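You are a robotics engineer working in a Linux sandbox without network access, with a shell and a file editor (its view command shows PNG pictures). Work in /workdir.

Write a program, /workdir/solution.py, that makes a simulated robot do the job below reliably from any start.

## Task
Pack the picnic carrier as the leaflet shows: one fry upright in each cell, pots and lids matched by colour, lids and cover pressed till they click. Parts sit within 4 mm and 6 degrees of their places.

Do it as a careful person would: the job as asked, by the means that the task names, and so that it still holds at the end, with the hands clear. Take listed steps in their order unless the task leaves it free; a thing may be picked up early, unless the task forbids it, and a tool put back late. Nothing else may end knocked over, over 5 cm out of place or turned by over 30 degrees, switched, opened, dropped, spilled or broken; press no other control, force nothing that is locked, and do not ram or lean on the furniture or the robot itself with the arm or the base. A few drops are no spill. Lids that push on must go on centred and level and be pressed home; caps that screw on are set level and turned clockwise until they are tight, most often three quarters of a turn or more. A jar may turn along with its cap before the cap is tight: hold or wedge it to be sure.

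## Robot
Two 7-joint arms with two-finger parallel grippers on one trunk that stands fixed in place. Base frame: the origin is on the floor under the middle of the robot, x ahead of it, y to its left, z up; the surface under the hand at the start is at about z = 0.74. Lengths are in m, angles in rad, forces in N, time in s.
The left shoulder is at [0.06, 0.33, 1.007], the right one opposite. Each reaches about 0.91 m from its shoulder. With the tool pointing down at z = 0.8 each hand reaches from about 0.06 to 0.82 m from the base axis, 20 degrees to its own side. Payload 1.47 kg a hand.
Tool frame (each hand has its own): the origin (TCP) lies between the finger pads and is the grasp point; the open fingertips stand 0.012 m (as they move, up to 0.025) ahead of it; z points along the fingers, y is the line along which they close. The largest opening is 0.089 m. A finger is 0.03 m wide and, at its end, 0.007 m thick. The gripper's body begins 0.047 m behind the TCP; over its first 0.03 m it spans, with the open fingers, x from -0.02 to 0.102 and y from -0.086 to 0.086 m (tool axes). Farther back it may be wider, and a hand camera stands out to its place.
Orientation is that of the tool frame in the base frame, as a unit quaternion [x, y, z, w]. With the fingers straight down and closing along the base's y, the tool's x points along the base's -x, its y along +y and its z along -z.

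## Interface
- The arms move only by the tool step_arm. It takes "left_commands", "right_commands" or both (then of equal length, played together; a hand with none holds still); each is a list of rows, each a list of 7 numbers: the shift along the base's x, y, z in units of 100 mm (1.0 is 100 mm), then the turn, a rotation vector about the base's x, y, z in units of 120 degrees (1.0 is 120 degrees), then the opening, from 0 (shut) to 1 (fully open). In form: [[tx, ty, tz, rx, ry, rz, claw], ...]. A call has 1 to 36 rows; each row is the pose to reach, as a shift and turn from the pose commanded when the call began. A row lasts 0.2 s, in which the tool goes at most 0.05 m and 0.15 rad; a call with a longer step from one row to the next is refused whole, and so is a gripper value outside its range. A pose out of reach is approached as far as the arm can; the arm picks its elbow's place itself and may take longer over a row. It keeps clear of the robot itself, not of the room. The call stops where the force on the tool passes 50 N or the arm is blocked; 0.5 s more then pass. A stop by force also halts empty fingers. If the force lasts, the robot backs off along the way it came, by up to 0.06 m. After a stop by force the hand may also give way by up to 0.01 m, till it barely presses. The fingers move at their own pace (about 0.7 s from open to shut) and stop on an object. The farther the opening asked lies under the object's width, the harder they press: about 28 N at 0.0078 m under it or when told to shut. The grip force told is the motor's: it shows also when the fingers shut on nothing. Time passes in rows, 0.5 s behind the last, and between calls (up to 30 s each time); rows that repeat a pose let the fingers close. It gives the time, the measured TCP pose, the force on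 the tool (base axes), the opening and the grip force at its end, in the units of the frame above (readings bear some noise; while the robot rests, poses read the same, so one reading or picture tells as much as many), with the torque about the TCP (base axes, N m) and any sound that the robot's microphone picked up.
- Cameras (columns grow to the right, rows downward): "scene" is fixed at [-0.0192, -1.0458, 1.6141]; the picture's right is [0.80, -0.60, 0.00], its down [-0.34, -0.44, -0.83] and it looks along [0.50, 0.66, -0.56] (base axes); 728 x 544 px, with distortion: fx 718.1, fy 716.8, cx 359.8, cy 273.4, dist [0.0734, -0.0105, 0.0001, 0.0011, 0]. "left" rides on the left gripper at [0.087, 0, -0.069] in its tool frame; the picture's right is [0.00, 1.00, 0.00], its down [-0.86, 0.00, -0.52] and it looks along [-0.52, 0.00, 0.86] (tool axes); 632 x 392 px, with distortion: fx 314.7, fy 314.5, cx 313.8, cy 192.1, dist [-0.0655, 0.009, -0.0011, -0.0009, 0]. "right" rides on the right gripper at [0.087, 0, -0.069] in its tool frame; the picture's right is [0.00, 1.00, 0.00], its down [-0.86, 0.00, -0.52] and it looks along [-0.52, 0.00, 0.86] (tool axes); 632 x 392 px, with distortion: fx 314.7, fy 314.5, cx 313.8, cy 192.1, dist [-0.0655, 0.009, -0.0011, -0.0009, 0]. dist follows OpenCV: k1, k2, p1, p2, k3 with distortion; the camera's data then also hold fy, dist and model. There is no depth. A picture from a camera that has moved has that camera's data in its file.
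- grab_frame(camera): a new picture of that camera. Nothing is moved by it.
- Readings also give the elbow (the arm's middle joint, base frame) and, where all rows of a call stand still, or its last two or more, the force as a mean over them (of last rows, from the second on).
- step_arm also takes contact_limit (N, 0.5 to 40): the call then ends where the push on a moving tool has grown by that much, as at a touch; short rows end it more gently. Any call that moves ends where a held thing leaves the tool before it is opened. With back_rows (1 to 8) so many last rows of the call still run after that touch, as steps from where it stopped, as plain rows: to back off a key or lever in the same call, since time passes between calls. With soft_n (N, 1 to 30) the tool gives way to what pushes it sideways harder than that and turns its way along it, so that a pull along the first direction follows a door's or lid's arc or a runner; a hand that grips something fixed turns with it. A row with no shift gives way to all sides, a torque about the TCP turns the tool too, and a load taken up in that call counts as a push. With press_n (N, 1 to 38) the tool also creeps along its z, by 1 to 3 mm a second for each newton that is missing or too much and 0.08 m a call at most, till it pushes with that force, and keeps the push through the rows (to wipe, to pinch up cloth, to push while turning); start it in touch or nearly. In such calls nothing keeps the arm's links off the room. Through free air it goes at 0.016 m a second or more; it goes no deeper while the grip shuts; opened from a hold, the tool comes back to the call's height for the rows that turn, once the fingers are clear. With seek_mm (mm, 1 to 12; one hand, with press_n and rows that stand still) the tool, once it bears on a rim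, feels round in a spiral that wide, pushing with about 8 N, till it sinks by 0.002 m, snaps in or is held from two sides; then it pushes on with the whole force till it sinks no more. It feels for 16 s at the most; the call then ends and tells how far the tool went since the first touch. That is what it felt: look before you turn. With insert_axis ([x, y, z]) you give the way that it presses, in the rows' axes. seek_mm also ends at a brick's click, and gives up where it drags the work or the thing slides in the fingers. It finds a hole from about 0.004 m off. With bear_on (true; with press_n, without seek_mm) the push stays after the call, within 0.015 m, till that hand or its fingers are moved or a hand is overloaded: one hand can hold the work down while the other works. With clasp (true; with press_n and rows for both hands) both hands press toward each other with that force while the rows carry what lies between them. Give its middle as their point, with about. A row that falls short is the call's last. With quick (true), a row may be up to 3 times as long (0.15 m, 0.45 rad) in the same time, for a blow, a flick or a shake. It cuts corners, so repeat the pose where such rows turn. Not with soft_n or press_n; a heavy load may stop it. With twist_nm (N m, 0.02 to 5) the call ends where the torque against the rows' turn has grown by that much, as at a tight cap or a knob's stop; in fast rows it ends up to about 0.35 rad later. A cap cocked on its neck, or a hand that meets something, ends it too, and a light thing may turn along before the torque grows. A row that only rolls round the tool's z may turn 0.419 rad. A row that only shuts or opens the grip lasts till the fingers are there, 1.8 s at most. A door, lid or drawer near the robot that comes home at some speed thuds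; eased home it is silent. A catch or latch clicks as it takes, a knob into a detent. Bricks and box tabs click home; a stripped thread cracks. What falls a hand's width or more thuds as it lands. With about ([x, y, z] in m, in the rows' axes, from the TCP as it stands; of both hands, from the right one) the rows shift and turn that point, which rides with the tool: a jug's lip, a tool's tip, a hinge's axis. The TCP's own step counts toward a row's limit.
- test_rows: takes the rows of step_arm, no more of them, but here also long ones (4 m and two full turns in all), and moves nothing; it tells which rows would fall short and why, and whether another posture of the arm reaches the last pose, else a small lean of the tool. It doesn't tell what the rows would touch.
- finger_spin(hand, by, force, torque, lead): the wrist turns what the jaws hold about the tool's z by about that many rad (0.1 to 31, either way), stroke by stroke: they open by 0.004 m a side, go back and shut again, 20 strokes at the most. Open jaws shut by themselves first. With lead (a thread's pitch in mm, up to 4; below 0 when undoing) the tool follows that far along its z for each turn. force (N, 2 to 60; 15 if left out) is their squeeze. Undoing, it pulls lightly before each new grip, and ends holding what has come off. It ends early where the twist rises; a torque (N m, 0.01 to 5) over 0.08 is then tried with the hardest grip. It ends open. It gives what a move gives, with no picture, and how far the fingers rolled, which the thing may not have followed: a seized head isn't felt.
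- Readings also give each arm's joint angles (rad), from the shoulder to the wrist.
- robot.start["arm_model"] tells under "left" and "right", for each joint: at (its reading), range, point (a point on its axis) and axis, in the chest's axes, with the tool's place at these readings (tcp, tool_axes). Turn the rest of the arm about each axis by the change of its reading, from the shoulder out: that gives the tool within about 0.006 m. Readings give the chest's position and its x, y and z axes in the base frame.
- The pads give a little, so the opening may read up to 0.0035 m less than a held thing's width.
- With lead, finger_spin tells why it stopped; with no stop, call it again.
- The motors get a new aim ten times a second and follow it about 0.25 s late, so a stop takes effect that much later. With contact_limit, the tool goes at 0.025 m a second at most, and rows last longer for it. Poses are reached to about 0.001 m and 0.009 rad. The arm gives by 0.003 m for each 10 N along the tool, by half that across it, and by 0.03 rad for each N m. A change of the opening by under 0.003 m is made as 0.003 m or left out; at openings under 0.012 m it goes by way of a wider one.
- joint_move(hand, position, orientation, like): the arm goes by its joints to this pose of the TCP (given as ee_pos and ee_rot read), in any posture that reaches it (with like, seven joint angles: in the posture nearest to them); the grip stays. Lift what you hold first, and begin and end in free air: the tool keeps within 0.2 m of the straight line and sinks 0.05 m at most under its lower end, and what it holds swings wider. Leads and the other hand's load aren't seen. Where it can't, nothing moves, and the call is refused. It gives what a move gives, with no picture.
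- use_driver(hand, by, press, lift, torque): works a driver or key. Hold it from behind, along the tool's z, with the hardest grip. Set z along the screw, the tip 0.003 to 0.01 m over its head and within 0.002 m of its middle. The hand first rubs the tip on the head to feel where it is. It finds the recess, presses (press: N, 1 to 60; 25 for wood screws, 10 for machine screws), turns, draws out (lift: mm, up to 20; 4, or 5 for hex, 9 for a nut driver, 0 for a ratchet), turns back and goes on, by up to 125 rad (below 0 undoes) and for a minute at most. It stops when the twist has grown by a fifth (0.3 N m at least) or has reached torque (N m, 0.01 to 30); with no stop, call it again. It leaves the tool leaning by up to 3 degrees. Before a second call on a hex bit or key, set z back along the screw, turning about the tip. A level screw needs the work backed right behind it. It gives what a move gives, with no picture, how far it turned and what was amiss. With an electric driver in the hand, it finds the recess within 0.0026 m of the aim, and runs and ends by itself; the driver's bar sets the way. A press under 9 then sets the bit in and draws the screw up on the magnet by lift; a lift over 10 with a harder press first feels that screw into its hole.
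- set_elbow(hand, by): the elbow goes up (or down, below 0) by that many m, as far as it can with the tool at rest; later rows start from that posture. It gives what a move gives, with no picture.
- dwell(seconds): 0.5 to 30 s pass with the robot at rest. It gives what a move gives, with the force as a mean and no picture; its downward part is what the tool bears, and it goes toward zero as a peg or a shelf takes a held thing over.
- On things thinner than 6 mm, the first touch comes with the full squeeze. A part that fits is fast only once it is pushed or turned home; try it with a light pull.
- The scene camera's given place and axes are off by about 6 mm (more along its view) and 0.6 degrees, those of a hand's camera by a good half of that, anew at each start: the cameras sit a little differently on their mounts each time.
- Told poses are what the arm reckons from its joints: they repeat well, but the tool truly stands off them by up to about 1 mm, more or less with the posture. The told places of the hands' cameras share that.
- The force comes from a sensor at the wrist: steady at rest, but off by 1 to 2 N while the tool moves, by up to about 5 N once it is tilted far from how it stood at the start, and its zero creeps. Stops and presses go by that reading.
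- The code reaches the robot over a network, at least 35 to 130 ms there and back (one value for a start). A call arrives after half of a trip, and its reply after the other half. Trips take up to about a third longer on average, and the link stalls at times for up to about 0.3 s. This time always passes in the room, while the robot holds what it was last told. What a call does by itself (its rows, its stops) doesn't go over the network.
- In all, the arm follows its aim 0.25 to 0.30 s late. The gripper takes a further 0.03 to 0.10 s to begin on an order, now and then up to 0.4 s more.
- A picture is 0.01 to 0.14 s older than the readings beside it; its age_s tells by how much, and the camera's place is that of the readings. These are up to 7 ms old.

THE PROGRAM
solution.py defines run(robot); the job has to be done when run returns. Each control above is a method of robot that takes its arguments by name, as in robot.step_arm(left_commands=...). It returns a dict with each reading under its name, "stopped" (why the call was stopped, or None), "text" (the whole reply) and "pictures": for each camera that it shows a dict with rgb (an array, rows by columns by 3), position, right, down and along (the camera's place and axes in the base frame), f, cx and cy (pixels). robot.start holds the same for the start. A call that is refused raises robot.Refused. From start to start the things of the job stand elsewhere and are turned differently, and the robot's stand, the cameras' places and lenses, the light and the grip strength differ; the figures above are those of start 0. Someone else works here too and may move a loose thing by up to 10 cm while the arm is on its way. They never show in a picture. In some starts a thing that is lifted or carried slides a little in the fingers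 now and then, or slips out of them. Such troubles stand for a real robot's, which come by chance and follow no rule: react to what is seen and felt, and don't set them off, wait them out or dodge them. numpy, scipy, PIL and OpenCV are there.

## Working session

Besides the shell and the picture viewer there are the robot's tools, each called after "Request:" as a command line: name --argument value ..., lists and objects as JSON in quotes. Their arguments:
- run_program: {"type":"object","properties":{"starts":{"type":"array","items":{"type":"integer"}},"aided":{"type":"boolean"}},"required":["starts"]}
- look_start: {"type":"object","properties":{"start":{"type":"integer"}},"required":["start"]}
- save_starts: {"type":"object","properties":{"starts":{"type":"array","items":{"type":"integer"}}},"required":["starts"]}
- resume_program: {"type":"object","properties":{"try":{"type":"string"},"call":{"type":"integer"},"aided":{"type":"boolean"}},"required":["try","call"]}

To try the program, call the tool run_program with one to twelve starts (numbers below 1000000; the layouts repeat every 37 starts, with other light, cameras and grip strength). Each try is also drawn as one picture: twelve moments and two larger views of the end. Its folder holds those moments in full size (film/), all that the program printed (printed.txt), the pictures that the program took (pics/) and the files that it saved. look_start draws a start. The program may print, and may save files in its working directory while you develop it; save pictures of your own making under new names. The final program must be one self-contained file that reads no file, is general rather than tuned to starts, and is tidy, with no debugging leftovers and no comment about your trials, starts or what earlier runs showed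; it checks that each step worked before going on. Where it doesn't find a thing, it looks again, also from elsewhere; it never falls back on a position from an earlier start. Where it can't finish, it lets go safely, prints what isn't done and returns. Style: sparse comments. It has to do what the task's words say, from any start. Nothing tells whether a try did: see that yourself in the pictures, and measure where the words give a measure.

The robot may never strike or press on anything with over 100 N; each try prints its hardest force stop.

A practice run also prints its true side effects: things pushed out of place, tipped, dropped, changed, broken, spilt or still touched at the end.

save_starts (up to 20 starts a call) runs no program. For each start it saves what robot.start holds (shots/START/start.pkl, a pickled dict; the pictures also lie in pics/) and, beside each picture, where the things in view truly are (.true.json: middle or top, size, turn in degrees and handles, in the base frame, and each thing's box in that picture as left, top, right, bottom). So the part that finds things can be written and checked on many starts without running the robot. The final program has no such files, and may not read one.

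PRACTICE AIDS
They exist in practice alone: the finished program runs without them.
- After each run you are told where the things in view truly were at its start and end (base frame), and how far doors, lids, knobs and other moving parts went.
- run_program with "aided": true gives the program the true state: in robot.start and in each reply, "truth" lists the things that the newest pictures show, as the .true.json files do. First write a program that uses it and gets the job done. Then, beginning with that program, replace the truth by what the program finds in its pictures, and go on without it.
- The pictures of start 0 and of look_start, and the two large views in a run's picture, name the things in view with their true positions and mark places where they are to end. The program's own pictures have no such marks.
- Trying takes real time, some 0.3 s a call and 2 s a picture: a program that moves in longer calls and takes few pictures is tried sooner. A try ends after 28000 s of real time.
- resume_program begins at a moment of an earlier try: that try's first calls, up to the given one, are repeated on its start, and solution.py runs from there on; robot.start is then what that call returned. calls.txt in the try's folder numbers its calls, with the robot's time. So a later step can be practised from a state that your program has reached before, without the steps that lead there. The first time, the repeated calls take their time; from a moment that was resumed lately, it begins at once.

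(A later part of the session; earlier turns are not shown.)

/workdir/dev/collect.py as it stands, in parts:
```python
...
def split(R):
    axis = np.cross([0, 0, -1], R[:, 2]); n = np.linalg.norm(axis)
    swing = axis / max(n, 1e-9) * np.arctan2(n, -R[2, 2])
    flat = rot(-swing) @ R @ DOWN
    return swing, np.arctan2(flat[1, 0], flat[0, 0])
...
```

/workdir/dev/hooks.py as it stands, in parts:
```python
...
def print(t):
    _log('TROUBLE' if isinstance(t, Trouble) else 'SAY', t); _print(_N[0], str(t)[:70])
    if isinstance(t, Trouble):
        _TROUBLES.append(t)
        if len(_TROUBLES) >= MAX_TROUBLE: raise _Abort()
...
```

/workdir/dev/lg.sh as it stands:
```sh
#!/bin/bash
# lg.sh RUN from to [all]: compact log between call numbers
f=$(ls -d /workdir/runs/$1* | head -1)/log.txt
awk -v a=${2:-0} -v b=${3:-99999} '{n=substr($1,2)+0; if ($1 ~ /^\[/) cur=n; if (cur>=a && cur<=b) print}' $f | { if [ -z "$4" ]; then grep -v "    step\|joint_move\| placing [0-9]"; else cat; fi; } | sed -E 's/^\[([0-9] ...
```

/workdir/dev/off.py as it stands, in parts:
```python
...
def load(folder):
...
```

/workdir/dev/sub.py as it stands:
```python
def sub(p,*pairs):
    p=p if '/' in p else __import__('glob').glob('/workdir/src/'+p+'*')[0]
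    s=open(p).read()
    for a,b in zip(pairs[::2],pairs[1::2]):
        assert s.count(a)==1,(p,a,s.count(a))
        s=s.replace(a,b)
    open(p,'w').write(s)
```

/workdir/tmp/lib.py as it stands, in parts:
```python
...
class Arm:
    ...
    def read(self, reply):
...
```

Request:
run_program --starts '[0,5,8,13,26,34,7,18,3,22]' --aided true

```text
start 0: the program ran to its end; ended at 1535 s after 553 calls; force stops 0; side effects: none; picture: runs/016_start0/film.png
truly, at the start (base frame, m): carrier base middle [0.651, 0.017, 0.754], turned 90.0 degrees; mayonnaise pot middle [0.499, -0.277, 0.761], turned -90.0 degrees; horseradish pot middle [0.567, -0.292, 0.761], turned -140.0 degrees; mustard pot middle [0.537, -0.12, 0.761], turned -112.0 degrees; ice pack middle [0.475, 0.304, 0.771], turned 134.0 degrees; parmesan shaker middle [0.659, -0.137, 0.773], turned 143.0 degrees; fry holder middle [0.492, 0.139, 0.765], turned 144.0 degrees; long divider middle [0.728, 0.172, 0.771], turned -104.0 degrees; short divider middle [0.69, 0.182, 0.771], turned -104.0 degrees; short divider middle [0.651, 0.191, 0.771], turned -104.0 degrees; zucchini fry middle [0.6, 0.409, 0.762], turned -72.0 degrees; zucchini fry middle [0.611, 0.369, 0.762], turned -79.0 degrees; zucchini fry middle [0.623, 0.32, 0.762], turned -73.0 degrees; zucchini fry middle [0.704, 0.44, 0.762], turned -77.0 degrees; zucchini fry middle [0.716, 0.391, 0.762], turned -71.0 degrees; zucchini fry middle [0.727, 0.349, 0.762], turned -75.0 degrees
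truly, at the end (base frame, m): carrier base middle [0.601, 0.021, 0.754], turned 90.0 degrees; mustard pot middle [0.565, 0.076, 0.767], turned -97.0 degrees; ice pack middle [0.605, 0.075, 0.777], turned 90.0 degrees; parmesan shaker middle [0.643, 0.075, 0.779], turned 98.0 degrees; fry holder middle [0.629, -0.01, 0.771], turned 90.0 degrees; long divider middle [0.629, -0.011, 0.775], turned -90.0 degrees; short divider middle [0.629, 0.006, 0.775], turned 0.0 degrees; short divider middle [0.629, -0.027, 0.775], turned 180.0 degrees; zucchini fry middle [0.643, -0.008, 0.788], turned -1.0 degrees; zucchini fry middle [0.641, 0.025, 0.788], turned 0.0 degrees; zucchini fry middle [0.647, -0.045, 0.788], turned -180.0 degrees; zucchini fry middle [0.612, -0.009, 0.788], turned 82.0 degrees; white pot lid middle [0.564, -0.033, 0.786], turned -32.0 degrees; purple pot lid middle [0.565, 0.022, 0.786], turned 102.0 degrees; yellow pot lid middle [0.565, 0.076, 0.786], turned 104.0 degrees; carrier cover middle [0.75, -0.369, 0.793], turned 118.0 degrees
451 no way to the fry
468 no way to the fry
485 no way to the fry
502 no way to the fry
519 no way to the fry
536 no way to the fry
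553 no way to the fry

start 5: the program ran to its end; ended at 930 s after 494 calls; force stops 0; side effects: pc fry4 is still touched; picture: runs/016_start5/film.png
truly, at the start (base frame, m): carrier base middle [0.523, 0.013, 0.754], turned 19.0 degrees; mayonnaise pot middle [0.646, -0.154, 0.761], turned -72.0 degrees; horseradish pot middle [0.557, -0.277, 0.761], turned -35.0 degrees; mustard pot middle [0.58, -0.172, 0.761], turned -94.0 degrees; ice pack middle [0.459, 0.31, 0.771], turned 1.0 degrees; parmesan shaker middle [0.671, 0.012, 0.773], turned -22.0 degrees; fry holder middle [0.456, 0.178, 0.765], turned -94.0 degrees; long divider middle [0.648, 0.201, 0.771], turned -92.0 degrees; short divider middle [0.608, 0.202, 0.771], turned -92.0 degrees; short divider middle [0.568, 0.204, 0.771], turned -92.0 degrees; zucchini fry middle [0.643, 0.41, 0.762], turned -94.0 degrees; zucchini fry middle [0.638, 0.369, 0.762], turned -101.0 degrees; zucchini fry middle [0.632, 0.319, 0.762], turned -95.0 degrees; zucchini fry middle [0.751, 0.399, 0.762], turned -99.0 degrees; zucchini fry middle [0.744, 0.349, 0.762], turned -93.0 degrees; zucchini fry middle [0.739, 0.306, 0.762], turned -97.0 degrees
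truly, at the end (base frame, m): carrier base middle [0.526, 0.016, 0.754], turned 19.0 degrees; mayonnaise pot middle [0.462, 0.034, 0.767], turned -54.0 degrees; horseradish pot middle [0.514, 0.051, 0.767], turned -17.0 degrees; mustard pot middle [0.566, 0.068, 0.767], turned -75.0 degrees; ice pack middle [0.579, 0.03, 0.777], turned 18.0 degrees; parmesan shaker middle [0.59, -0.004, 0.779], turned -18.0 degrees; fry holder middle [0.508, -0.02, 0.771], turned -162.0 degrees; long divider middle [0.508, -0.02, 0.775], turned -161.0 degrees; short divider middle [0.492, -0.025, 0.775], turned 108.0 degrees; short divider middle [0.523, -0.015, 0.775], turned -71.0 degrees; zucchini fry middle [0.483, -0.049, 0.788], turned 109.0 degrees; zucchini fry middle [0.514, -0.034, 0.788], turned -161.0 degrees; zucchini fry middle [0.505, -0.004, 0.788], turned -162.0 degrees; zucchini fry middle [0.751, 0.399, 0.762], turned -99.0 degrees; zucchini fry middle [0.546, -0.026, 0.969], turned 110.0 degrees; zucchini fry middle [0.472, -0.015, 0.788], turned -162.0 degrees
245 the holder left the fingers
489 no place to put the fry down
490 no place to put the fry down
491 no place to put the fry down
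492 no place to put the fry down
493 no place to put the fry down
494 no place to put the fry down

start 8: the program ran to its end; ended at 1152 s after 585 calls; force stops 0; side effects: pc cover is still touched; picture: runs/016_start8/film.png
truly, at the start (base frame, m): carrier base middle [0.605, 0.095, 0.754], turned 12.0 degrees; mayonnaise pot middle [0.656, -0.077, 0.761], turned -120.0 degrees; horseradish pot middle [0.499, -0.123, 0.761], turned -136.0 degrees; mustard pot middle [0.584, -0.075, 0.761], turned 90.0 degrees; ice pack middle [0.439, 0.444, 0.771], turned 168.0 degrees; parmesan shaker middle [0.717, -0.148, 0.773], turned -142.0 degrees; fry holder middle [0.471, 0.293, 0.765], turned 12.0 degrees; long divider middle [0.668, 0.283, 0.771], turned -108.0 degrees; short divider middle [0.63, 0.295, 0.771], turned -108.0 degrees; short divider middle [0.591, 0.307, 0.771], turned -108.0 degrees; zucchini fry middle [0.596, 0.51, 0.762], turned -79.0 degrees; zucchini fry middle [0.602, 0.469, 0.762], turned -86.0 degrees; zucchini fry middle [0.609, 0.42, 0.762], turned -80.0 degrees; zucchini fry middle [0.702, 0.529, 0.762], turned -84.0 degrees; zucchini fry middle [0.709, 0.48, 0.762], turned -78.0 degrees; zucchini fry middle [0.716, 0.437, 0.762], turned -82.0 degrees
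truly, at the end (base frame, m): carrier base middle [0.608, 0.097, 0.754], turned 12.0 degrees; mayonnaise pot middle [0.546, 0.122, 0.767], turned -109.0 degrees; horseradish pot middle [0.601, 0.134, 0.767], turned -93.0 degrees; mustard pot middle [0.654, 0.144, 0.767], turned 117.0 degrees; ice pack middle [0.661, 0.104, 0.777], turned 12.0 degrees; parmesan shaker middle [0.669, 0.068, 0.779], turned -129.0 degrees; fry holder middle [0.583, 0.063, 0.771], turned 12.0 degrees; long divider middle [0.583, 0.063, 0.775], turned -168.0 degrees; short divider middle [0.567, 0.06, 0.775], turned 102.0 degrees; short divider middle [0.599, 0.066, 0.775], turned -78.0 degrees; zucchini fry middle [0.588, 0.042, 0.788], turned -168.0 degrees; zucchini fry middle [0.58, 0.084, 0.788], turned -169.0 degrees; zucchini fry middle [0.554, 0.04, 0.788], turned 102.0 degrees; zucchini fry middle [0.548, 0.072, 0.788], turned 102.0 degrees; zucchini fry middle [0.612, 0.091, 0.788], turned -167.0 degrees; zucchini fry middle [0.619, 0.053, 0.788], turned 102.0 degrees
507 the base is not to be seen
520 the base is not to be seen
533 the base is not to be seen
546 the base is not to be seen
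559 the base is not to be seen
572 the base is not to be seen
585 the base is not to be seen

start 13: the program ran to its end; ended at 1442 s after 868 calls; force stops 0; side effects: pc fry1 is still touched; picture: runs/016_start13/film.png
truly, at the start (base frame, m): carrier base middle [0.612, 0.077, 0.754], turned -16.0 degrees; mayonnaise pot middle [0.618, -0.196, 0.761], turned -89.0 degrees; horseradish pot middle [0.505, -0.308, 0.761], turned -104.0 degrees; mustard pot middle [0.722, -0.097, 0.761], turned 115.0 degrees; ice pack middle [0.504, 0.351, 0.771], turned 65.0 degrees; parmesan shaker middle [0.765, 0.084, 0.773], turned 116.0 degrees; fry holder middle [0.529, 0.246, 0.765], turned 35.0 degrees; long divider middle [0.729, 0.273, 0.771], turned -84.0 degrees; short divider middle [0.69, 0.269, 0.771], turned -84.0 degrees; short divider middle [0.65, 0.265, 0.771], turned -84.0 degrees; zucchini fry middle [0.657, 0.483, 0.762], turned -93.0 degrees; zucchini fry middle [0.652, 0.442, 0.762], turned -100.0 degrees; zucchini fry middle [0.647, 0.393, 0.762], turned -94.0 degrees; zucchini fry middle [0.764, 0.475, 0.762], turned -98.0 degrees; zucchini fry middle [0.759, 0.426, 0.762], turned -92.0 degrees; zucchini fry middle [0.755, 0.383, 0.762], turned -96.0 degrees
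truly, at the end (base frame, m): carrier base middle [0.62, 0.08, 0.754], turned -16.0 degrees; mustard pot middle [0.684, 0.1, 0.767], turned 159.0 degrees; ice pack middle [0.671, 0.062, 0.777], turned -16.0 degrees; parmesan shaker middle [0.661, 0.026, 0.779], turned 115.0 degrees; fry holder middle [0.584, 0.063, 0.771], turned -16.0 degrees; long divider middle [0.584, 0.062, 0.775], turned 164.0 degrees; short divider middle [0.569, 0.067, 0.775], turned -106.0 degrees; short divider middle [0.6, 0.058, 0.775], turned -106.0 degrees; zucchini fry middle [0.657, 0.483, 0.762], turned -93.0 degrees; zucchini fry middle [0.34, 0.398, 1.006], turned -92.0 degrees; zucchini fry middle [0.587, 0.083, 0.789], turned 164.0 degrees; zucchini fry middle [0.764, 0.475, 0.762], turned -98.0 degrees; zucchini fry middle [0.759, 0.426, 0.762], turned -92.0 degrees; zucchini fry middle [0.755, 0.383, 0.762], turned -96.0 degrees; white pot lid middle [0.578, 0.131, 0.786], turned -79.0 degrees; purple pot lid middle [0.63, 0.115, 0.786], turned -52.0 degrees
94 the grip on the purple pot missed
865 no place to put the fry down
866 no place to put the fry down
868 not done: fry, fry, fry, fry, fry, cover

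start 26: the program ran to its end; ended at 939 s after 516 calls; force stops 0; side effects: none; picture: runs/016_start26/film.png
truly, at the start (base frame, m): carrier base middle [0.575, 0.031, 0.754], turned -99.0 degrees; mayonnaise pot middle [0.593, -0.211, 0.761], turned -63.0 degrees; horseradish pot middle [0.635, -0.315, 0.761], turned -75.0 degrees; mustard pot middle [0.588, -0.134, 0.761], turned 112.0 degrees; ice pack middle [0.433, 0.313, 0.771], turned -101.0 degrees; parmesan shaker middle [0.711, -0.005, 0.773], turned 170.0 degrees; fry holder middle [0.518, 0.21, 0.765], turned -1.0 degrees; long divider middle [0.703, 0.21, 0.771], turned -100.0 degrees; short divider middle [0.664, 0.217, 0.771], turned -100.0 degrees; short divider middle [0.625, 0.224, 0.771], turned -100.0 degrees; zucchini fry middle [0.543, 0.435, 0.762], turned -92.0 degrees; zucchini fry middle [0.539, 0.394, 0.762], turned -99.0 degrees; zucchini fry middle [0.535, 0.344, 0.762], turned -93.0 degrees; zucchini fry middle [0.651, 0.43, 0.762], turned -97.0 degrees; zucchini fry middle [0.646, 0.38, 0.762], turned -91.0 degrees; zucchini fry middle [0.643, 0.337, 0.762], turned -95.0 degrees
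truly, at the end (base frame, m): carrier base middle [0.584, 0.037, 0.754], turned -99.0 degrees; mayonnaise pot middle [0.629, 0.086, 0.767], turned -42.0 degrees; horseradish pot middle [0.621, 0.032, 0.767], turned -55.0 degrees; mustard pot middle [0.613, -0.023, 0.767], turned 118.0 degrees; ice pack middle [0.572, -0.016, 0.777], turned -98.0 degrees; parmesan shaker middle [0.536, -0.009, 0.779], turned 176.0 degrees; fry holder middle [0.562, 0.072, 0.771], turned -99.0 degrees; long divider middle [0.563, 0.072, 0.775], turned -99.0 degrees; short divider middle [0.565, 0.088, 0.775], turned -9.0 degrees; short divider middle [0.56, 0.056, 0.775], turned 171.0 degrees; zucchini fry middle [0.552, 0.107, 0.788], turned 171.0 degrees; zucchini fry middle [0.547, 0.075, 0.788], turned -99.0 degrees; zucchini fry middle [0.58, 0.071, 0.788], turned -99.0 degrees; zucchini fry middle [0.583, 0.102, 0.788], turned -9.0 degrees; zucchini fry middle [0.575, 0.039, 0.788], turned 171.0 degrees; zucchini fry middle [0.544, 0.042, 0.788], turned 171.0 degrees
183 the grip on the yellow lid missed
516 the carrier is packed

start 34: the program ran to its end; ended at 1314 s after 718 calls; force stops 0; side effects: pc cover is still touched; picture: runs/016_start34/film.png
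truly, at the start (base frame, m): carrier base middle [0.605, 0.088, 0.754], turned -16.0 degrees; mayonnaise pot middle [0.604, -0.194, 0.761], turned -93.0 degrees; horseradish pot middle [0.494, -0.248, 0.761], turned -115.0 degrees; mustard pot middle [0.519, -0.054, 0.761], turned -22.0 degrees; ice pack middle [0.452, 0.181, 0.771], turned 112.0 degrees; parmesan shaker middle [0.635, -0.11, 0.773], turned 34.0 degrees; fry holder middle [0.507, 0.322, 0.765], turned -156.0 degrees; long divider middle [0.701, 0.28, 0.771], turned -75.0 degrees; short divider middle [0.662, 0.27, 0.771], turned -75.0 degrees; short divider middle [0.624, 0.259, 0.771], turned -75.0 degrees; zucchini fry middle [0.511, 0.527, 0.762], turned -87.0 degrees; zucchini fry middle [0.511, 0.485, 0.762], turned -94.0 degrees; zucchini fry middle [0.511, 0.435, 0.762], turned -88.0 degrees; zucchini fry middle [0.619, 0.531, 0.762], turned -92.0 degrees; zucchini fry middle [0.619, 0.481, 0.762], turned -86.0 degrees; zucchini fry middle [0.619, 0.437, 0.762], turned -90.0 degrees
truly, at the end (base frame, m): carrier base middle [0.611, 0.09, 0.754], turned -16.0 degrees; mayonnaise pot middle [0.568, 0.141, 0.767], turned -64.0 degrees; horseradish pot middle [0.622, 0.125, 0.767], turned -176.0 degrees; mustard pot middle [0.675, 0.11, 0.767], turned -8.0 degrees; ice pack middle [0.662, 0.071, 0.777], turned 164.0 degrees; parmesan shaker middle [0.652, 0.036, 0.779], turned 47.0 degrees; fry holder middle [0.574, 0.073, 0.771], turned 164.0 degrees; long divider middle [0.575, 0.073, 0.775], turned -16.0 degrees; short divider middle [0.558, 0.078, 0.775], turned -106.0 degrees; short divider middle [0.59, 0.069, 0.775], turned -106.0 degrees; zucchini fry middle [0.57, 0.057,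 0.788], turned 164.0 degrees; zucchini fry middle [0.58, 0.092, 0.788], turned -108.0 degrees; zucchini fry middle [0.54, 0.068, 0.788], turned -106.0 degrees; zucchini fry middle [0.613, 0.079, 0.788], turned -18.0 degrees; zucchini fry middle [0.602, 0.044, 0.788], turned -16.0 degrees; zucchini fry middle [0.547, 0.097, 0.788], turned -16.0 degrees
71 something is in the way of the white pot
179 the purple lid left the fingers
268 the purple lid is not where it was
443 the short divider left the fingers
689 the base is not to be seen
703 the base is not to be seen
718 the base is not to be seen

start 7: the program ran to its end; ended at 520 s after 278 calls; force stops 0; side effects: none; picture: runs/016_start7/film.png
truly, at the start (base frame, m): carrier base middle [0.698, -0.093, 0.754], turned -85.0 degrees; mayonnaise pot middle [0.761, -0.34, 0.761], turned -102.0 degrees; horseradish pot middle [0.645, -0.376, 0.761], turned -102.0 degrees; mustard pot middle [0.665, -0.239, 0.761], turned -139.0 degrees; ice pack middle [0.627, 0.048, 0.771], turned -2.0 degrees; parmesan shaker middle [0.573, -0.174, 0.773], turned -28.0 degrees; fry holder middle [0.545, -0.052, 0.765], turned -102.0 degrees; long divider middle [0.825, 0.096, 0.771], turned -100.0 degrees; short divider middle [0.786, 0.103, 0.771], turned -100.0 degrees; short divider middle [0.746, 0.11, 0.771], turned -100.0 degrees; zucchini fry middle [0.605, 0.298, 0.762], turned -82.0 degrees; zucchini fry middle [0.609, 0.257, 0.762], turned -89.0 degrees; zucchini fry middle [0.613, 0.207, 0.762], turned -83.0 degrees; zucchini fry middle [0.712, 0.311, 0.762], turned -87.0 degrees; zucchini fry middle [0.717, 0.261, 0.762], turned -81.0 degrees; zucchini fry middle [0.72, 0.218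, 0.762], turned -85.0 degrees
truly, at the end (base frame, m): carrier base middle [0.652, -0.059, 0.754], turned -84.0 degrees; mayonnaise pot middle [0.683, 0.0, 0.767], turned 8.0 degrees; horseradish pot middle [0.689, -0.055, 0.767], turned -36.0 degrees; mustard pot middle [0.695, -0.11, 0.767], turned -133.0 degrees; ice pack middle [0.655, -0.113, 0.777], turned -84.0 degrees; parmesan shaker middle [0.618, -0.116, 0.779], turned -23.0 degrees; fry holder middle [0.621, -0.031, 0.771], turned -84.0 degrees; long divider middle [0.825, 0.096, 0.771], turned -100.0 degrees; short divider middle [0.786, 0.103, 0.771], turned -100.0 degrees; short divider middle [0.746, 0.11, 0.771], turned -100.0 degrees; zucchini fry middle [0.605, 0.298, 0.762], turned -82.0 degrees; zucchini fry middle [0.609, 0.257, 0.762], turned -89.0 degrees; zucchini fry middle [0.613, 0.207, 0.762], turned -83.0 degrees; zucchini fry middle [0.712, 0.311, 0.762], turned -87.0 degrees; zucchini fry middle [0.717, 0.261, 0.762], turned -81.0 degrees; zucchini fry middle [0.72, 0.218, 0.762], turned -85.0 degrees
272 no grip on the long divider
273 no grip on the long divider
274 no grip on the long divider
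275 no grip on the long divider
276 no grip on the long divider
277 no grip on the long divider
278 no grip on the long divider

start 18: the program ran to its end; ended at 969 s after 533 calls; force stops 0; side effects: pc cover is still touched; picture: runs/016_start18/film.png
truly, at the start (base frame, m): carrier base middle [0.733, -0.097, 0.754], turned 161.0 degrees; mayonnaise pot middle [0.728, -0.336, 0.761], turned 10.0 degrees; horseradish pot middle [0.579, -0.514, 0.761], turned -106.0 degrees; mustard pot middle [0.665, -0.248, 0.761], turned -74.0 degrees; ice pack middle [0.528, 0.075, 0.771], turned 123.0 degrees; parmesan shaker middle [0.546, -0.149, 0.773], turned -78.0 degrees; fry holder middle [0.534, -0.048, 0.765], turned -101.0 degrees; long divider middle [0.775, 0.12, 0.771], turned -71.0 degrees; short divider middle [0.737, 0.106, 0.771], turned -71.0 degrees; short divider middle [0.699, 0.093, 0.771], turned -71.0 degrees; zucchini fry middle [0.618, 0.324, 0.762], turned -88.0 degrees; zucchini fry middle [0.618, 0.282, 0.762], turned -95.0 degrees; zucchini fry middle [0.617, 0.232, 0.762], turned -89.0 degrees; zucchini fry middle [0.726, 0.326, 0.762], turned -93.0 degrees; zucchini fry middle [0.725, 0.276, 0.762], turned -87.0 degrees; zucchini fry middle [0.725, 0.232, 0.762], turned -91.0 degrees
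truly, at the end (base frame, m): carrier base middle [0.603, -0.018, 0.754], turned 162.0 degrees; mayonnaise pot middle [0.644, -0.071, 0.767], turned -24.0 degrees; horseradish pot middle [0.591, -0.054, 0.767], turned -65.0 degrees; mustard pot middle [0.539, -0.036, 0.767], turned -46.0 degrees; ice pack middle [0.554, 0.002, 0.777], turned 162.0 degrees; parmesan shaker middle [0.565, 0.038, 0.779], turned -67.0 degrees; fry holder middle [0.641, -0.001, 0.771], turned -18.0 degrees; long divider middle [0.641, -0.002, 0.775], turned -18.0 degrees; short divider middle [0.626, 0.003, 0.775], turned -108.0 degrees; short divider middle [0.657, -0.006, 0.775], turned -108.0 degrees; zucchini fry middle [0.615, 0.026, 0.788], turned 161.0 degrees; zucchini fry middle [0.677, 0.002, 0.788], turned -18.0 degrees; zucchini fry middle [0.647, 0.013, 0.788], turned -19.0 degrees; zucchini fry middle [0.605, -0.006, 0.788], turned 161.0 degrees; zucchini fry middle [0.666, -0.028, 0.788], turned -17.0 degrees; zucchini fry middle [0.635, -0.017, 0.788], turned -17.0 degrees
501 the base is not to be seen
515 the base is not to be seen
529 the base is not to be seen
530 no place to put the cover down
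531 no place to put the cover down
532 no place to put the cover down
533 no place to put the cover down

start 3: the program ran to its end; ended at 903 s after 507 calls; force stops 0; side effects: none; picture: runs/016_start3/film.png
truly, at the start (base frame, m): carrier base middle [0.616, -0.156, 0.754], turned 92.0 degrees; mayonnaise pot middle [0.654, -0.322, 0.761], turned -116.0 degrees; horseradish pot middle [0.567, -0.413, 0.761], turned -156.0 degrees; mustard pot middle [0.537, -0.33, 0.761], turned 54.0 degrees; ice pack middle [0.435, 0.256, 0.771], turned -94.0 degrees; parmesan shaker middle [0.567, -0.512, 0.773], turned 30.0 degrees; fry holder middle [0.463, 0.064, 0.765], turned -135.0 degrees; long divider middle [0.642, 0.079, 0.771], turned -87.0 degrees; short divider middle [0.602, 0.077, 0.771], turned -87.0 degrees; short divider middle [0.562, 0.075, 0.771], turned -87.0 degrees; zucchini fry middle [0.596, 0.281, 0.762], turned -68.0 degrees; zucchini fry middle [0.609, 0.242, 0.762], turned -75.0 degrees; zucchini fry middle [0.626, 0.194, 0.762], turned -69.0 degrees; zucchini fry middle [0.697, 0.319, 0.762], turned -73.0 degrees; zucchini fry middle [0.713, 0.272, 0.762], turned -67.0 degrees; zucchini fry middle [0.727, 0.231, 0.762], turned -71.0 degrees
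truly, at the end (base frame, m): carrier base middle [0.533, -0.077, 0.754], turned 91.0 degrees; mayonnaise pot middle [0.497, -0.133, 0.767], turned -115.0 degrees; horseradish pot middle [0.496, -0.078, 0.767], turned -125.0 degrees; ice pack middle [0.535, -0.023, 0.777], turned 91.0 degrees; parmesan shaker middle [0.573, -0.022, 0.779], turned 76.0 degrees; fry holder middle [0.562, -0.107, 0.771], turned -89.0 degrees; long divider middle [0.562, -0.106, 0.775], turned -89.0 degrees; short divider middle [0.563, -0.123, 0.775], turned -179.0 degrees; short divider middle [0.562, -0.09, 0.775], turned -179.0 degrees; zucchini fry middle [0.578, -0.106, 0.788], turned -89.0 degrees; zucchini fry middle [0.55, -0.105, 0.788], turned -88.0 degrees; zucchini fry middle [0.576, -0.072, 0.788], turned 2.0 degrees; zucchini fry middle [0.543, -0.074, 0.788], turned 1.0 degrees; zucchini fry middle [0.581, -0.137, 0.788], turned -178.0 degrees; zucchini fry middle [0.549, -0.14, 0.788], turned -179.0 degrees; white pot lid middle [0.498, -0.133, 0.787], turned -38.0 degrees
507 the carrier is packed

start 22: the program ran to its end; ended at 251 s after 129 calls; force stops 0; side effects: pc mustard is still touched; picture: runs/016_start22/film.png
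truly, at the start (base frame, m): carrier base middle [0.57, 0.005, 0.754], turned 2.0 degrees; mayonnaise pot middle [0.626, -0.243, 0.761], turned 55.0 degrees; horseradish pot middle [0.594, -0.396, 0.761], turned 106.0 degrees; mustard pot middle [0.656, -0.124, 0.761], turned -79.0 degrees; ice pack middle [0.466, 0.373, 0.771], turned 118.0 degrees; parmesan shaker middle [0.789, -0.086, 0.773], turned 172.0 degrees; fry holder middle [0.551, 0.224, 0.765], turned -99.0 degrees; long divider middle [0.711, 0.217, 0.771], turned -85.0 degrees; short divider middle [0.671, 0.214, 0.771], turned -85.0 degrees; short divider middle [0.631, 0.21, 0.771], turned -85.0 degrees; zucchini fry middle [0.611, 0.479, 0.762], turned -109.0 degrees; zucchini fry middle [0.596, 0.44, 0.762], turned -116.0 degrees; zucchini fry middle [0.577, 0.394, 0.762], turned -110.0 degrees; zucchini fry middle [0.713, 0.442, 0.762], turned -114.0 degrees; zucchini fry middle [0.694, 0.395, 0.762], turned -108.0 degrees; zucchini fry middle [0.678, 0.355, 0.762], turned -112.0 degrees
truly, at the end (base frame, m): carrier base middle [0.57, 0.005, 0.754], turned 2.0 degrees; mayonnaise pot middle [0.514, 0.04, 0.767], turned 90.0 degrees; horseradish pot middle [0.57, 0.042, 0.767], turned 168.0 degrees; mustard pot middle [0.623, 0.044, 0.973], turned -169.0 degrees; ice pack middle [0.466, 0.373, 0.771], turned 118.0 degrees; parmesan shaker middle [0.789, -0.086, 0.773], turned 172.0 degrees; fry holder middle [0.551, 0.224, 0.765], turned -99.0 degrees; long divider middle [0.711, 0.217, 0.771], turned -85.0 degrees; short divider middle [0.671, 0.214, 0.771], turned -85.0 degrees; short divider middle [0.631, 0.21, 0.771], turned -85.0 degrees; zucchini fry middle [0.596, 0.44, 0.762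], turned -116.0 degrees; zucchini fry middle [0.577, 0.394, 0.762], turned -110.0 degrees; zucchini fry middle [0.713, 0.442, 0.762], turned -114.0 degrees; zucchini fry middle [0.694, 0.395, 0.762], turned -108.0 degrees; zucchini fry middle [0.678, 0.355, 0.762], turned -112.0 degrees; white pot lid middle [0.496, -0.337, 0.746], turned -39.0 degrees
123 no place to put the yellow pot down
124 no place to put the yellow pot down
125 no place to put the yellow pot down
126 no place to put the yellow pot down
127 no place to put the yellow pot down
128 no place to put the yellow pot down
129 no place to put the yellow pot down
```

```bash
cd /workdir
cat > dev/st.py <<'E'
import sys,glob,re,pickle,numpy as np
np.set_printoptions(suppress=True,precision=1,linewidth=200)
runs=sorted(glob.glob('/workdir/runs/'+sys.argv[1]+'*'))
for r in runs:
    L=open(r+'/log.txt').read().split('\n'); out=[]
    for l in L:
        m=re.match(r'\[(\d+) .*inspect (.*?) ([\d.]+) local .*TRUE off \[(.*?)\] yaw (\S+) tilt (\S+)',l)
        if m:
            d=np.array(m[4].split(),float); t=float(m[6]); t=min(t,180-t)
            if m[2]=='fry' or np.linalg.norm(d)>2.5 or t>2 or float(m[3])<0.45: out.append('%s%s:%.1f%s%s%s'%('' if m[2]=='fry' else m[2],m[1] if m[2]!='fry' else '',np.linalg.norm(d),' y%s'%m[5] if abs(float(m[5]))>3 else '',' t%d'%t if t>2 else '',' q'+m[3] if float(m[3])<0.45 else ''))
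    D=pickle.load(open(r+'/dev.pkl','rb')); M={m['n']:m for m in D['meta']}; sl=[]
    for f in D['fits']:
        if f['who']=='grip' and f['err0'] is not None:
            R=M[f['views'][0]]['tool'][:3,:3].T
            if np.linalg.norm(f['err0'])>3 and (not sl or sl[-1][0]!=f['n']): sl.append((f['n'],f['shape'],(R@-f['err0']).round().astype(int).tolist()))
    E={s:np.array([f['err'] for f in D['fits'] if f['shape']=='BASE' and f['who']=='refit' and f['err'] is not None and f['q']>0.36 and M[f['views'][0]]['side']==s]).reshape(-1,3) for s in ('left','right')}
    print(r.split('/')[-1],'|',', '.join(out),'\n    slid',sl[:9],'\n    base',*['%s %s max %.1f'%(s[0],e.mean(0),np.linalg.norm(e-e.mean(0),axis=1).max()) for s,e in E.items() if len(e)])
E
python dev/st.py 016
```

```text
016_start0 | :3.3, :5.1, :2.5, :1.0 y-8 
    slid [(336, 'SHORT', [0, -1, 4]), (361, 'FRY', [3, -2, 2]), (380, 'FRY', [4, -2, 1]), (383, 'FRY', [4, -2, 2])] 
    base l [ 1.2 -0.5 -0.5] max 0.6 r [-0.   0.2  1.7] max 1.7
016_start13 | :35.1 t83 
    slid [(243, 'ICE', [-1, 0, 5]), (365, 'FRY', [6, -1, -3]), (369, 'FRY', [8, -1, -5]), (373, 'FRY', [8, 1, -7]), (814, 'FRY', [-2, 0, 3]), (845, 'FRY', [-4, 1, 4]), (849, 'FRY', [-6, 0, 5]), (853, 'FRY', [-6, 0, 6]), (857, 'FRY', [-6, 0, 7])] 
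    base l [ 0.3 -0.6 -0. ] max 1.6 r [-0.7 -0.1  0.5] max 0.7
016_start18 | :1.8, :0.9, :2.3, :0.9, :1.4, :0.5 
    slid [] 
    base l [-0.4 -0.5  0.7] max 2.4 r [-0.1 -0.  -0. ] max 0.9
016_start22 |  
    slid [(123, 'yellowpot', [-1, 0, -3])] 
    base r [0.3 0.4 0.3] max 0.6
016_start26 | :2.6, :0.6, :0.3, :2.4, :3.2, :0.4 
    slid [(264, 'HOLDER', [0, 0, 5]), (426, 'FRY', [0, -2, 3]), (429, 'FRY', [0, -1, 3])] 
    base l [-0.3 -0.1  1.7] max 1.8 r [-0.3 -0.4  1.7] max 0.8
016_start3 | purple lid170:54.0, yellow lid192:109.0, :0.8, :5.1, :2.3, :1.7, :3.1, :2.5 
    slid [] 
    base l [ 0.4 -0.2 -0.6] max 0.8 r [-0.2  0.5  0. ] max 1.7
016_start34 | :2.1, :0.5, :2.9, :2.8, :4.1, :1.1 
    slid [(132, 'yellowpot', [0, 0, 4]), (469, 'SHORT', [1, 0, 5]), (520, 'FRY', [-2, -3, 1]), (590, 'FRY', [-2, -3, 2])] 
    base l [-0.2 -0.5  0.4] max 1.2 r [-0.7  0.1  0.9] max 1.6
016_start5 | :2.2, :1.9, :3.1, :0.5 
    slid [(486, 'FRY', [0, -2, 3]), (489, 'FRY', [1, -2, 3])] 
    base l [-0.5 -0.8  1. ] max 1.0 r [ 0.5 -0.3  1. ] max 2.0
016_start7 | purple lid177:55.2, yellow lid199:109.5 
    slid [] 
    base r [-0.2 -0.2  0.1] max 1.4
016_start8 | purple lid177:55.3, yellow lid203:110.2, :5.1, :4.8, :0.1, :0.8, :5.1, :0.7 
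    slid [] 
    base l [-0.2 -0.4  0.3] max 0.9 r [-1.7  0.1  0.7] max 0.7
```

```bash
cd /workdir; echo ---22; dev/lg.sh 016_start22 108 124 all | grep -v "  plan"; echo ---5; dev/lg.sh 016_start5 238 275 | grep -v "refit [BH]"; echo; dev/lg.sh 016_start5 474 490;  echo ---0; dev/lg.sh 016_start0 430 452 
```

```text
---22
108 step r 5 [569.6 41.9 822.4] F [0.0, 0.0, 0.0] w 0.0524 q [0.4 0.7 0.3 1.5 -0.2 1 -1.9] 
109 step r 5 [570.1 42.1 854.6] F [0.1, 0.1, 0.0] w 0.0524 q [0.4 0.7 0.3 1.4 -0.2 1.1 -1.9] 
111 refit BASE q 0.91 d [0.2 0.5 0] err [0.3 0.8 0.3]
111 refit purplepot q 0.88 d [0.1 0.1 0] err [-0.9 0.9 0]
111 inspect purple pot 1.00 local (0.1 37.1 6.0 yaw -30.0 tilt 0.0) TRUE off [1.3 0 0.3] yaw 0 tilt 0
111 PACKED purple pot True
111 PACK yellow pot (655.9 -123.9 740.7 yaw -0.0 tilt 0.0)
111 plan right cost 2.5 w 44 pick[0.0 lean -0 bear 101 slack 93 open 58] place[0.3 lean 0 bear 118 slack 47 open 52 seat 0 drop 0]
113 step r 14 [655.9 -124.4 850] F [0.2, 0.1, 0.1] w 0.0584 q [0.2 0.7 0.2 1.5 -0.1 1 -1.7] 
115 refit yellowpot q 0.91 d [0.3 0.7 0] err [0.2 0.8 0.1]
115 refit purplelid q 0.89 d [0.9 0.5 0] 
115 refit SHAKER q 0.80 d [0.3 1.1 -0.1] err [-0.8 0.1 0.2]
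115 refit yellowpot q 0.91 d [0 0 0] err [0.2 0.8 0.1]
115 plan right cost 2.5 w 44 pick[0.0 lean 0 bear 101 slack 93 open 58] place[0.3 lean -0 bear -2 slack 47 open 52 seat 0 drop 0]
117 step r 5 [656.3 -123.1 814.5] F [0.3, -0.1, 0.1] w 0.0584 q [0.2 0.7 0.2 1.5 -0.1 1 -1.7] 
118 step r 10 [656.4 -122.9 789.4] F [0.2, 0.1, 0.3] w 0.0584 q [0.2 0.8 0.2 1.5 -0.1 0.9 -1.7] 
118 descend short -0.4
119 step r 2 [656.5 -122.8 789.7] F [-0.1, 0.0, 0.3] w 0.0432 q [0.2 0.8 0.2 1.5 -0.1 0.9 -1.7] 
119 took w 43.2 q [0.2 0.8 0.2 1.5 -0.1 0.9 -1.7]
120 step r 5 [656.7 -123 805.8] F [0.1, 0.1, -0.5] w 0.0432 q [0.2 0.7 0.2 1.5 -0.1 0.9 -1.7] 
120 placing 0.3 lean -0 bear -2 slack 47 seat 0 drop 0
121 step r 17 [623.8 45.3 849.2] F [0.1, 0.0, -0.5] w 0.0432 q [0.6 0.9 -0.1 1.1 0.1 1.2 0] 
123 grip yellowpot q 0.48 d [-0.9 0.1 -0.8] r [0 0.5 0] err [0 0.3 2.6]
123 grip yellowpot q 0.76 d [-1 0.1 -2.6] r [0 1.3 0] err [-0.1 0.3 0.8]
123 refit BASE q 0.88 d [0.6 -0.5 0] err [0.9 0.3 0.3]
123 placing NONE
123 placing NONE
123 insert False
123 placing NONE
123 placing NONE
123 TROUBLE no place to put the yellow pot down
124 step r 5 [623.5 44.7 874.5] F [0.0, 0.1, -0.6] w 0.0432 q [0.6 0.8 -0.1 1.1 0.1 1.2 0] 
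124 placing NONE
124 insert False
124 placing NONE
124 placing NONE
124 TROUBLE no place to put the yellow pot down
---5
239 refit RACK q 0.84 d [0.5 -0.2 0] 
239 plan right cost 1.7 w 5 pick[0.0 lean -0 bear 36 slack 63 open 20] place[0.1 lean -0 bear -13 slack 189 open 14 seat 0 drop 0]
242 descend short -0.1
243 took w 5.6 q [0.6 0.9 0.3 1.3 -0.3 1 -0.5]
245 TROUBLE the holder left the fingers
246 RECOVER holder
257 refit RACK q 0.80 d [-0.4 0 0] 
257 search HOLDER 3 4 q 0.92 (473.1 144.6 741.0 yaw 70.0 tilt 0.0)
257 RECOVERED (473.1 144.6 741.0 yaw 70.0 tilt 0.0)
257 plan left cost 1.6 w 5 pick[0.0 lean -0 bear 94 slack 238 open 20] place[0.1 lean 0 bear 58 slack 127 open 14 seat 0 drop 0]
261 plan left cost 1.6 w 5 pick[0.0 lean 0 bear 94 slack 238 open 20] place[0.1 lean 0 bear 58 slack 127 open 14 seat 0 drop 0]
264 descend short 0.6
265 took w 5.6 q [0.4 0.3 0 2.2 0 0.7 1.6]
270 grip HOLDER q 0.82 d [0.1 0.3 0.5] r [0 0.1 0.3] err [-0.7 0.9 -0.4]
271 descend short 0.1
273 grip HOLDER q 0.88 d [0 0.1 0] err [-0.2 1.2 -1.3]
274 descend short 3.2
275 insert True

477 refit FRY q 0.68 d [3.1 4.7 0] err [-0.9 -1.6 1.2]
477 plan left cost 11.1 w 19 pick[2.3 lean 45 bear -5 slack 226 open 34] place[5.3 lean -45 bear -124 slack 210 open 28 seat 3 drop 18]
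480 descend short 0.5
481 took w 17.5 q [0.8 0.9 -0.8 1.9 2.2 0.4 -1.8]
486 grip FRY q 0.29 d [0.5 -0.3 0.3] err [0.4 2 -3]
486 grip FRY q 0.36 d [2 -0.3 -0.4] r [0 0.3 0] err [1.9 2.1 -3.7]
486 refit BASE q 0.87 d [-0.4 -0.7 -0.1] err [-1.4 -0.9 0.9]
486 refit HOLDER q 0.79 d [0 0.2 0] err [-1.6 -0.5 0.9]
487 descend short 0.4
489 grip FRY q 0.37 d [0.2 -0.3 0.2] err [-0.4 1.4 -2.9]
489 grip FRY q 0.33 d [1.5 -0.3 1.7] err [0.9 1.5 -1.3]
489 refit BASE q 0.89 d [0.3 0.1 -0.2] err [-1.1 -0.8 0.9]
489 refit HOLDER q 0.00 d [-0.1 0.2 0] err [-1.3 -0.2 0.9]
489 placing NONE
489 placing NONE
489 insert False
489 placing NONE
489 placing NONE
489 TROUBLE no place to put the fry down
490 placing NONE
490 insert False
490 placing NONE
490 placing NONE
490 TROUBLE no place to put the fry down
---0
430 descend short 3.4
431 insert True
435 refit BASE q 0.81 d [-0.3 0.2 0] err [0.6 -0.4 -0.5]
435 refit HOLDER q 0.89 d [0 0 0] err [0.1 -0.2 -0.5]
435 refit FRY q 0.49 d [2.5 1.3 0.2] r [0.4 2.1 -1.4] err [3.1 0.2 -0.2]
435 inspect fry 1.00 local (1.6 15.3 4.3 yaw -91.4 tilt 2.1) TRUE off [-0.5 0.9 0] yaw -8 tilt 0
435 PACKED fry True
435 PACK fry (682.2 372.2 761.5 yaw 108.9 tilt 90.0)
435 plan left cost 13.4 w 19 pick[4.3 lean 45 bear 15 slack 241 open 28] place[5.8 lean -45 bear -145 slack 198 open 28 seat 3 drop 6]
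436 test: left hand would fall short: row 9, 10, 11, 12, 13 (row 9: joint 7 at its end (1 is at the shoulder); short by 0.016 m and 2.164 rad; another posture of the arm 
437 test: left hand would fall short: row 9, 10, 11 (row 9: joint 7 at its end (1 is at the shoulder); short by 0.016 m and 2.164 rad; another posture of the arm reaches 
437 plan left cost 17.4 w 19 pick[8.3 lean 45 bear 15 slack 241 open 28] place[5.8 lean -45 bear -145 slack 198 open 28 seat 3 drop 6]
438 test: left hand would fall short: row 9, 10, 11, 12, 13 (row 9: joint 7 at its end (1 is at the shoulder); short by 0.016 m and 2.164 rad; another posture of the arm 
439 test: left hand would fall short: row 9, 10, 11 (row 9: joint 7 at its end (1 is at the shoulder); short by 0.016 m and 2.164 rad; another posture of the arm reaches 
439 plan left cost 21.4 w 19 pick[12.3 lean 45 bear 15 slack 241 open 28] place[5.8 lean -45 bear -145 slack 198 open 28 seat 3 drop 6]
440 test: left hand would fall short: row 9, 10, 11, 12, 13 (row 9: joint 7 at its end (1 is at the shoulder); short by 0.016 m and 2.164 rad; another posture of the arm 
441 test: left hand would fall short: row 9, 10, 11 (row 9: joint 7 at its end (1 is at the shoulder); short by 0.016 m and 2.164 rad; another posture of the arm reaches 
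441 plan left cost 2.6 w 19 pick[1.0 lean 0 bear 14 slack 64 open 34] place[0.1 lean -0 bear -96 slack 213 open 28 seat None drop 0.0] PARK (433.1 -16.9 749.1 yaw -0.0 ti
442 test: left hand would fall short: row 7, 8, 9, 10, 11 (row 7: joint 7 at its end (1 is at the shoulder); short by 0.024 m and 2.409 rad; another posture of the arm re
443 test: left hand would fall short: row 7, 8, 9 (row 7: joint 7 at its end (1 is at the shoulder); short by 0.024 m and 2.409 rad; another posture of the arm reaches th
443 plan left cost 25.4 w 19 pick[16.3 lean 45 bear 15 slack 241 open 28] place[5.8 lean -45 bear -145 slack 198 open 28 seat 3 drop 6]
444 test: left hand would fall short: row 9, 10, 11, 12, 13 (row 9: joint 7 at its end (1 is at the shoulder); short by 0.016 m and 2.164 rad; another posture of the arm 
445 test: left hand would fall short: row 9, 10, 11 (row 9: joint 7 at its end (1 is at the shoulder); short by 0.016 m and 2.164 rad; another posture of the arm reaches 
445 plan left cost 6.6 w 19 pick[5.0 lean 0 bear 14 slack 64 open 34] place[0.1 lean -0 bear -96 slack 213 open 28 seat None drop 0.0] PARK (433.1 -16.9 749.1 yaw -0.0 ti
446 test: left hand would fall short: row 7, 8, 9, 10, 11 (row 7: joint 7 at its end (1 is at the shoulder); short by 0.024 m and 2.409 rad; another posture of the arm re
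447 test: left hand would fall short: row 7, 8, 9 (row 7: joint 7 at its end (1 is at the shoulder); short by 0.024 m and 2.409 rad; another posture of the arm reaches th
447 plan left cost 29.4 w 19 pick[20.3 lean 45 bear 15 slack 241 open 28] place[5.8 lean -45 bear -145 slack 198 open 28 seat 3 drop 6]
448 test: left hand would fall short: row 9, 10, 11, 12, 13 (row 9: joint 7 at its end (1 is at the shoulder); short by 0.016 m and 2.164 rad; another posture of the arm 
449 test: left hand would fall short: row 9, 10, 11 (row 9: joint 7 at its end (1 is at the shoulder); short by 0.016 m and 2.164 rad; another posture of the arm reaches 
449 plan left cost 10.6 w 19 pick[9.0 lean 0 bear 14 slack 64 open 34] place[0.1 lean -0 bear -96 slack 213 open 28 seat None drop 0.0] PARK (433.1 -16.9 749.1 yaw -0.0 t
450 test: left hand would fall short: row 7, 8, 9, 10, 11 (row 7: joint 7 at its end (1 is at the shoulder); short by 0.024 m and 2.409 rad; another posture of the arm re
451 test: left hand would fall short: row 7, 8, 9 (row 7: joint 7 at its end (1 is at the shoulder); short by 0.024 m and 2.409 rad; another posture of the arm reaches th
451 TROUBLE no way to the fry
452 plan left cost 33.4 w 19 pick[24.3 lean 45 bear 15 slack 241 open 28] place[5.8 lean -45 bear -145 slack 198 open 28 seat 3 drop 6]
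```

```bash
cd /workdir; for r in 8 26 3 34 18; do echo --- $r; a=$(grep "PACK cover" runs/016_start$r/log.txt | sed -E 's/^\[([0-9]+).*/\1/'); dev/lg.sh 016_start$r $a $((a+24)) | grep -v "  plan\|fry\|FRY" | tail -n +3| cut -c1-120 | head -18; done
```

```text
--- 8
483 PACK cover (719.8 -289.7 740.7 yaw 161.7 tilt 0.0)
483 plan right cost 3.2 w 16 pick[0.1 lean -0 bear -22 slack 68 open 30] place[0.2 lean -0 bear -26 slack 32 open 24 sea
490 refit COVER q 0.60 d [-0.1 0.6 0] 
490 refit COVER q 0.60 d [-0.1 0 0] 
490 plan right cost 2.2 w 16 pick[0.0 lean 0 bear -22 slack 68 open 30] place[0.1 lean -0 bear -26 slack 32 open 24 seat
493 descend short 0.2
494 took w 15.9 q [0 0.7 0.2 1.3 -0.1 1.1 0.5]
498 grip COVER q 0.61 d [0 -0.1 -0.1] 
498 grip COVER q 0.65 d [1.3 -0.1 0] r [-0.1 -0.5 -0.1] 
498 refit BASE q 0.21 d [-1.4 1 0] err [-1.6 0.1 0.7]
498 search BASE 1 1 q 0.20 (606.3 97.1 740.7 yaw 11.7 tilt 0.0)
507 refit BASE q 0.35 d [-1.5 0.9 0] err [-1.8 0.1 0.7]
507 search BASE 3 1 q 0.33 (606.2 97.1 740.7 yaw 11.8 tilt 0.0)
507 TROUBLE the base is not to be seen
--- 26
485 PACK cover (769.9 -359.4 741.8 yaw 86.7 tilt 0.0)
485 plan right cost 5.7 w 77 pick[0.3 lean 15 bear -1 slack 74 open 89] place[0.4 lean 15 bear -44 slack 124 open 86 sea
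492 refit COVER q 0.65 d [0.5 0.2 0] 
492 refit COVER q 0.65 d [0 0 -0] 
492 plan right cost 4.9 w 77 pick[0.3 lean 15 bear -1 slack 73 open 89] place[0.4 lean 15 bear -44 slack 124 open 86 sea
495 descend short -0.1
496 took w 80.0 q [-0.1 0.8 0.1 1.4 -0.1 0.7 0.1]
501 grip COVER q 0.68 d [-0.3 0 -0.4] 
501 grip COVER q 0.64 d [0.1 0 -0.7] r [-0.1 -0.4 0.1] 
501 refit BASE q 0.43 d [-0.2 -1.1 0] err [-0.8 -0.6 1.7]
501 search BASE 1 1 q 0.43 (582.2 35.4 741.7 yaw -98.8 tilt 0.0)
502 descend short 0.2
504 grip COVER q 0.65 d [-0.1 0 -0.1] 
504 grip COVER q 0.68 d [0.6 0 -1.1] r [0 -0.7 0.1] 
504 refit BASE q 0.44 d [-0.2 0.3 0] err [-1 -0.2 1.7]
504 search BASE 1 1 q 0.44 (582.0 35.7 741.7 yaw -98.7 tilt 0.0)
505 descend short 3.3
506 insert True
--- 3
480 PACK cover (732.9 -470.2 739.7 yaw -1.0 tilt 0.0)
480 plan right cost 2.4 w 16 pick[0.4 lean -0 bear 11 slack 31 open 30] place[0.2 lean 0 bear -117 slack 176 open 24 sea
484 refit COVER q 0.62 d [-0.8 -0.1 0] 
484 refit COVER q 0.62 d [-0.1 0 0] 
484 plan right cost 2.0 w 16 pick[0.0 lean -0 bear 11 slack 32 open 30] place[0.1 lean -0 bear 63 slack 176 open 24 seat
487 descend short -0.4
488 took w 16.0 q [-0.7 1.1 1 1 -0.8 1.4 0.1]
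493 grip COVER q 0.62 d [-0.7 0 -0.4] r [-0.1 -0.8 0] 
493 grip COVER q 0.64 d [-1.2 0 -1.1] r [0 -0.4 0] 
493 refit BASE q 0.40 d [0 0 0.1] err [0 0.8 0.1]
493 search BASE 1 1 q 0.40 (533.0 -76.2 740.2 yaw 91.6 tilt 0.0)
494 descend short -0.3
496 grip COVER q 0.56 d [-0.1 -0.1 -0.1] 
496 grip COVER q 0.57 d [-0.4 0 -0.4] 
496 refit BASE q 0.38 d [-0.2 0 0.1] err [-0.3 0.7 0]
496 search BASE 1 1 q 0.36 (532.7 -76.2 740.1 yaw 91.5 tilt 0.0)
497 descend short 3.0
498 insert True
--- 34
666 PACK cover (681.6 -340.5 740.7 yaw 154.1 tilt 0.0)
666 plan right cost 3.3 w 16 pick[0.1 lean -0 bear -25 slack 101 open 30] place[0.5 lean 0 bear -54 slack 27 open 24 sea
671 refit COVER q 0.65 d [0.4 -0.8 0] 
671 refit COVER q 0.65 d [0.1 -0.1 0] 
671 plan right cost 2.3 w 16 pick[0.0 lean -0 bear -25 slack 100 open 30] place[0.4 lean 0 bear -54 slack 27 open 24 sea
674 descend short -0.2
675 took w 16.0 q [-0.1 0.6 0.1 1.5 -0.1 1 0.5]
680 grip COVER q 0.71 d [0 0 -0.3] r [-0.1 -0.3 0] 
680 refit BASE q 0.28 d [0.1 0 0] err [0.2 -0.7 1]
680 search BASE 1 1 q 0.28 (611.2 89.2 741.0 yaw -16.1 tilt 0.0)
689 refit BASE q 0.36 d [-0.1 -0.1 -0.1] err [0 -0.9 0.9]
689 search BASE 3 1 q 0.35 (611.0 89.1 740.8 yaw -16.0 tilt 0.0)
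689 TROUBLE the base is not to be seen
--- 18
475 PACK cover (761.6 -487.6 740.3 yaw 88.9 tilt 0.0)
475 plan right cost 5.6 w 77 pick[0.3 lean 15 bear 12 slack 64 open 89] place[0.3 lean 15 bear 42 slack 139 open 86 seat
483 refit COVER q 0.55 d [-0.3 0.6 0] 
483 refit COVER q 0.55 d [0 0 0] 
483 plan right cost 4.8 w 16 pick[2.3 lean 15 bear -80 slack 13 open 30] place[0.4 lean 15 bear -50 slack 143 open 24 se
486 descend short 0.4
487 took w 15.9 q [0.1 1.1 -0.4 0.8 0.1 1.2 1.4]
492 grip COVER q 0.56 d [0.3 0.2 -0.1] r [-0.2 0.4 0] 
492 grip COVER q 0.57 d [1.3 0.2 0.3] r [-0.2 -0.4 0] 
492 refit BASE q 0.34 d [0.6 0.9 0] err [-0.4 -0.4 -0.1]
492 search BASE 1 1 q 0.34 (602.7 -18.4 739.9 yaw 161.5 tilt 0.0)
```

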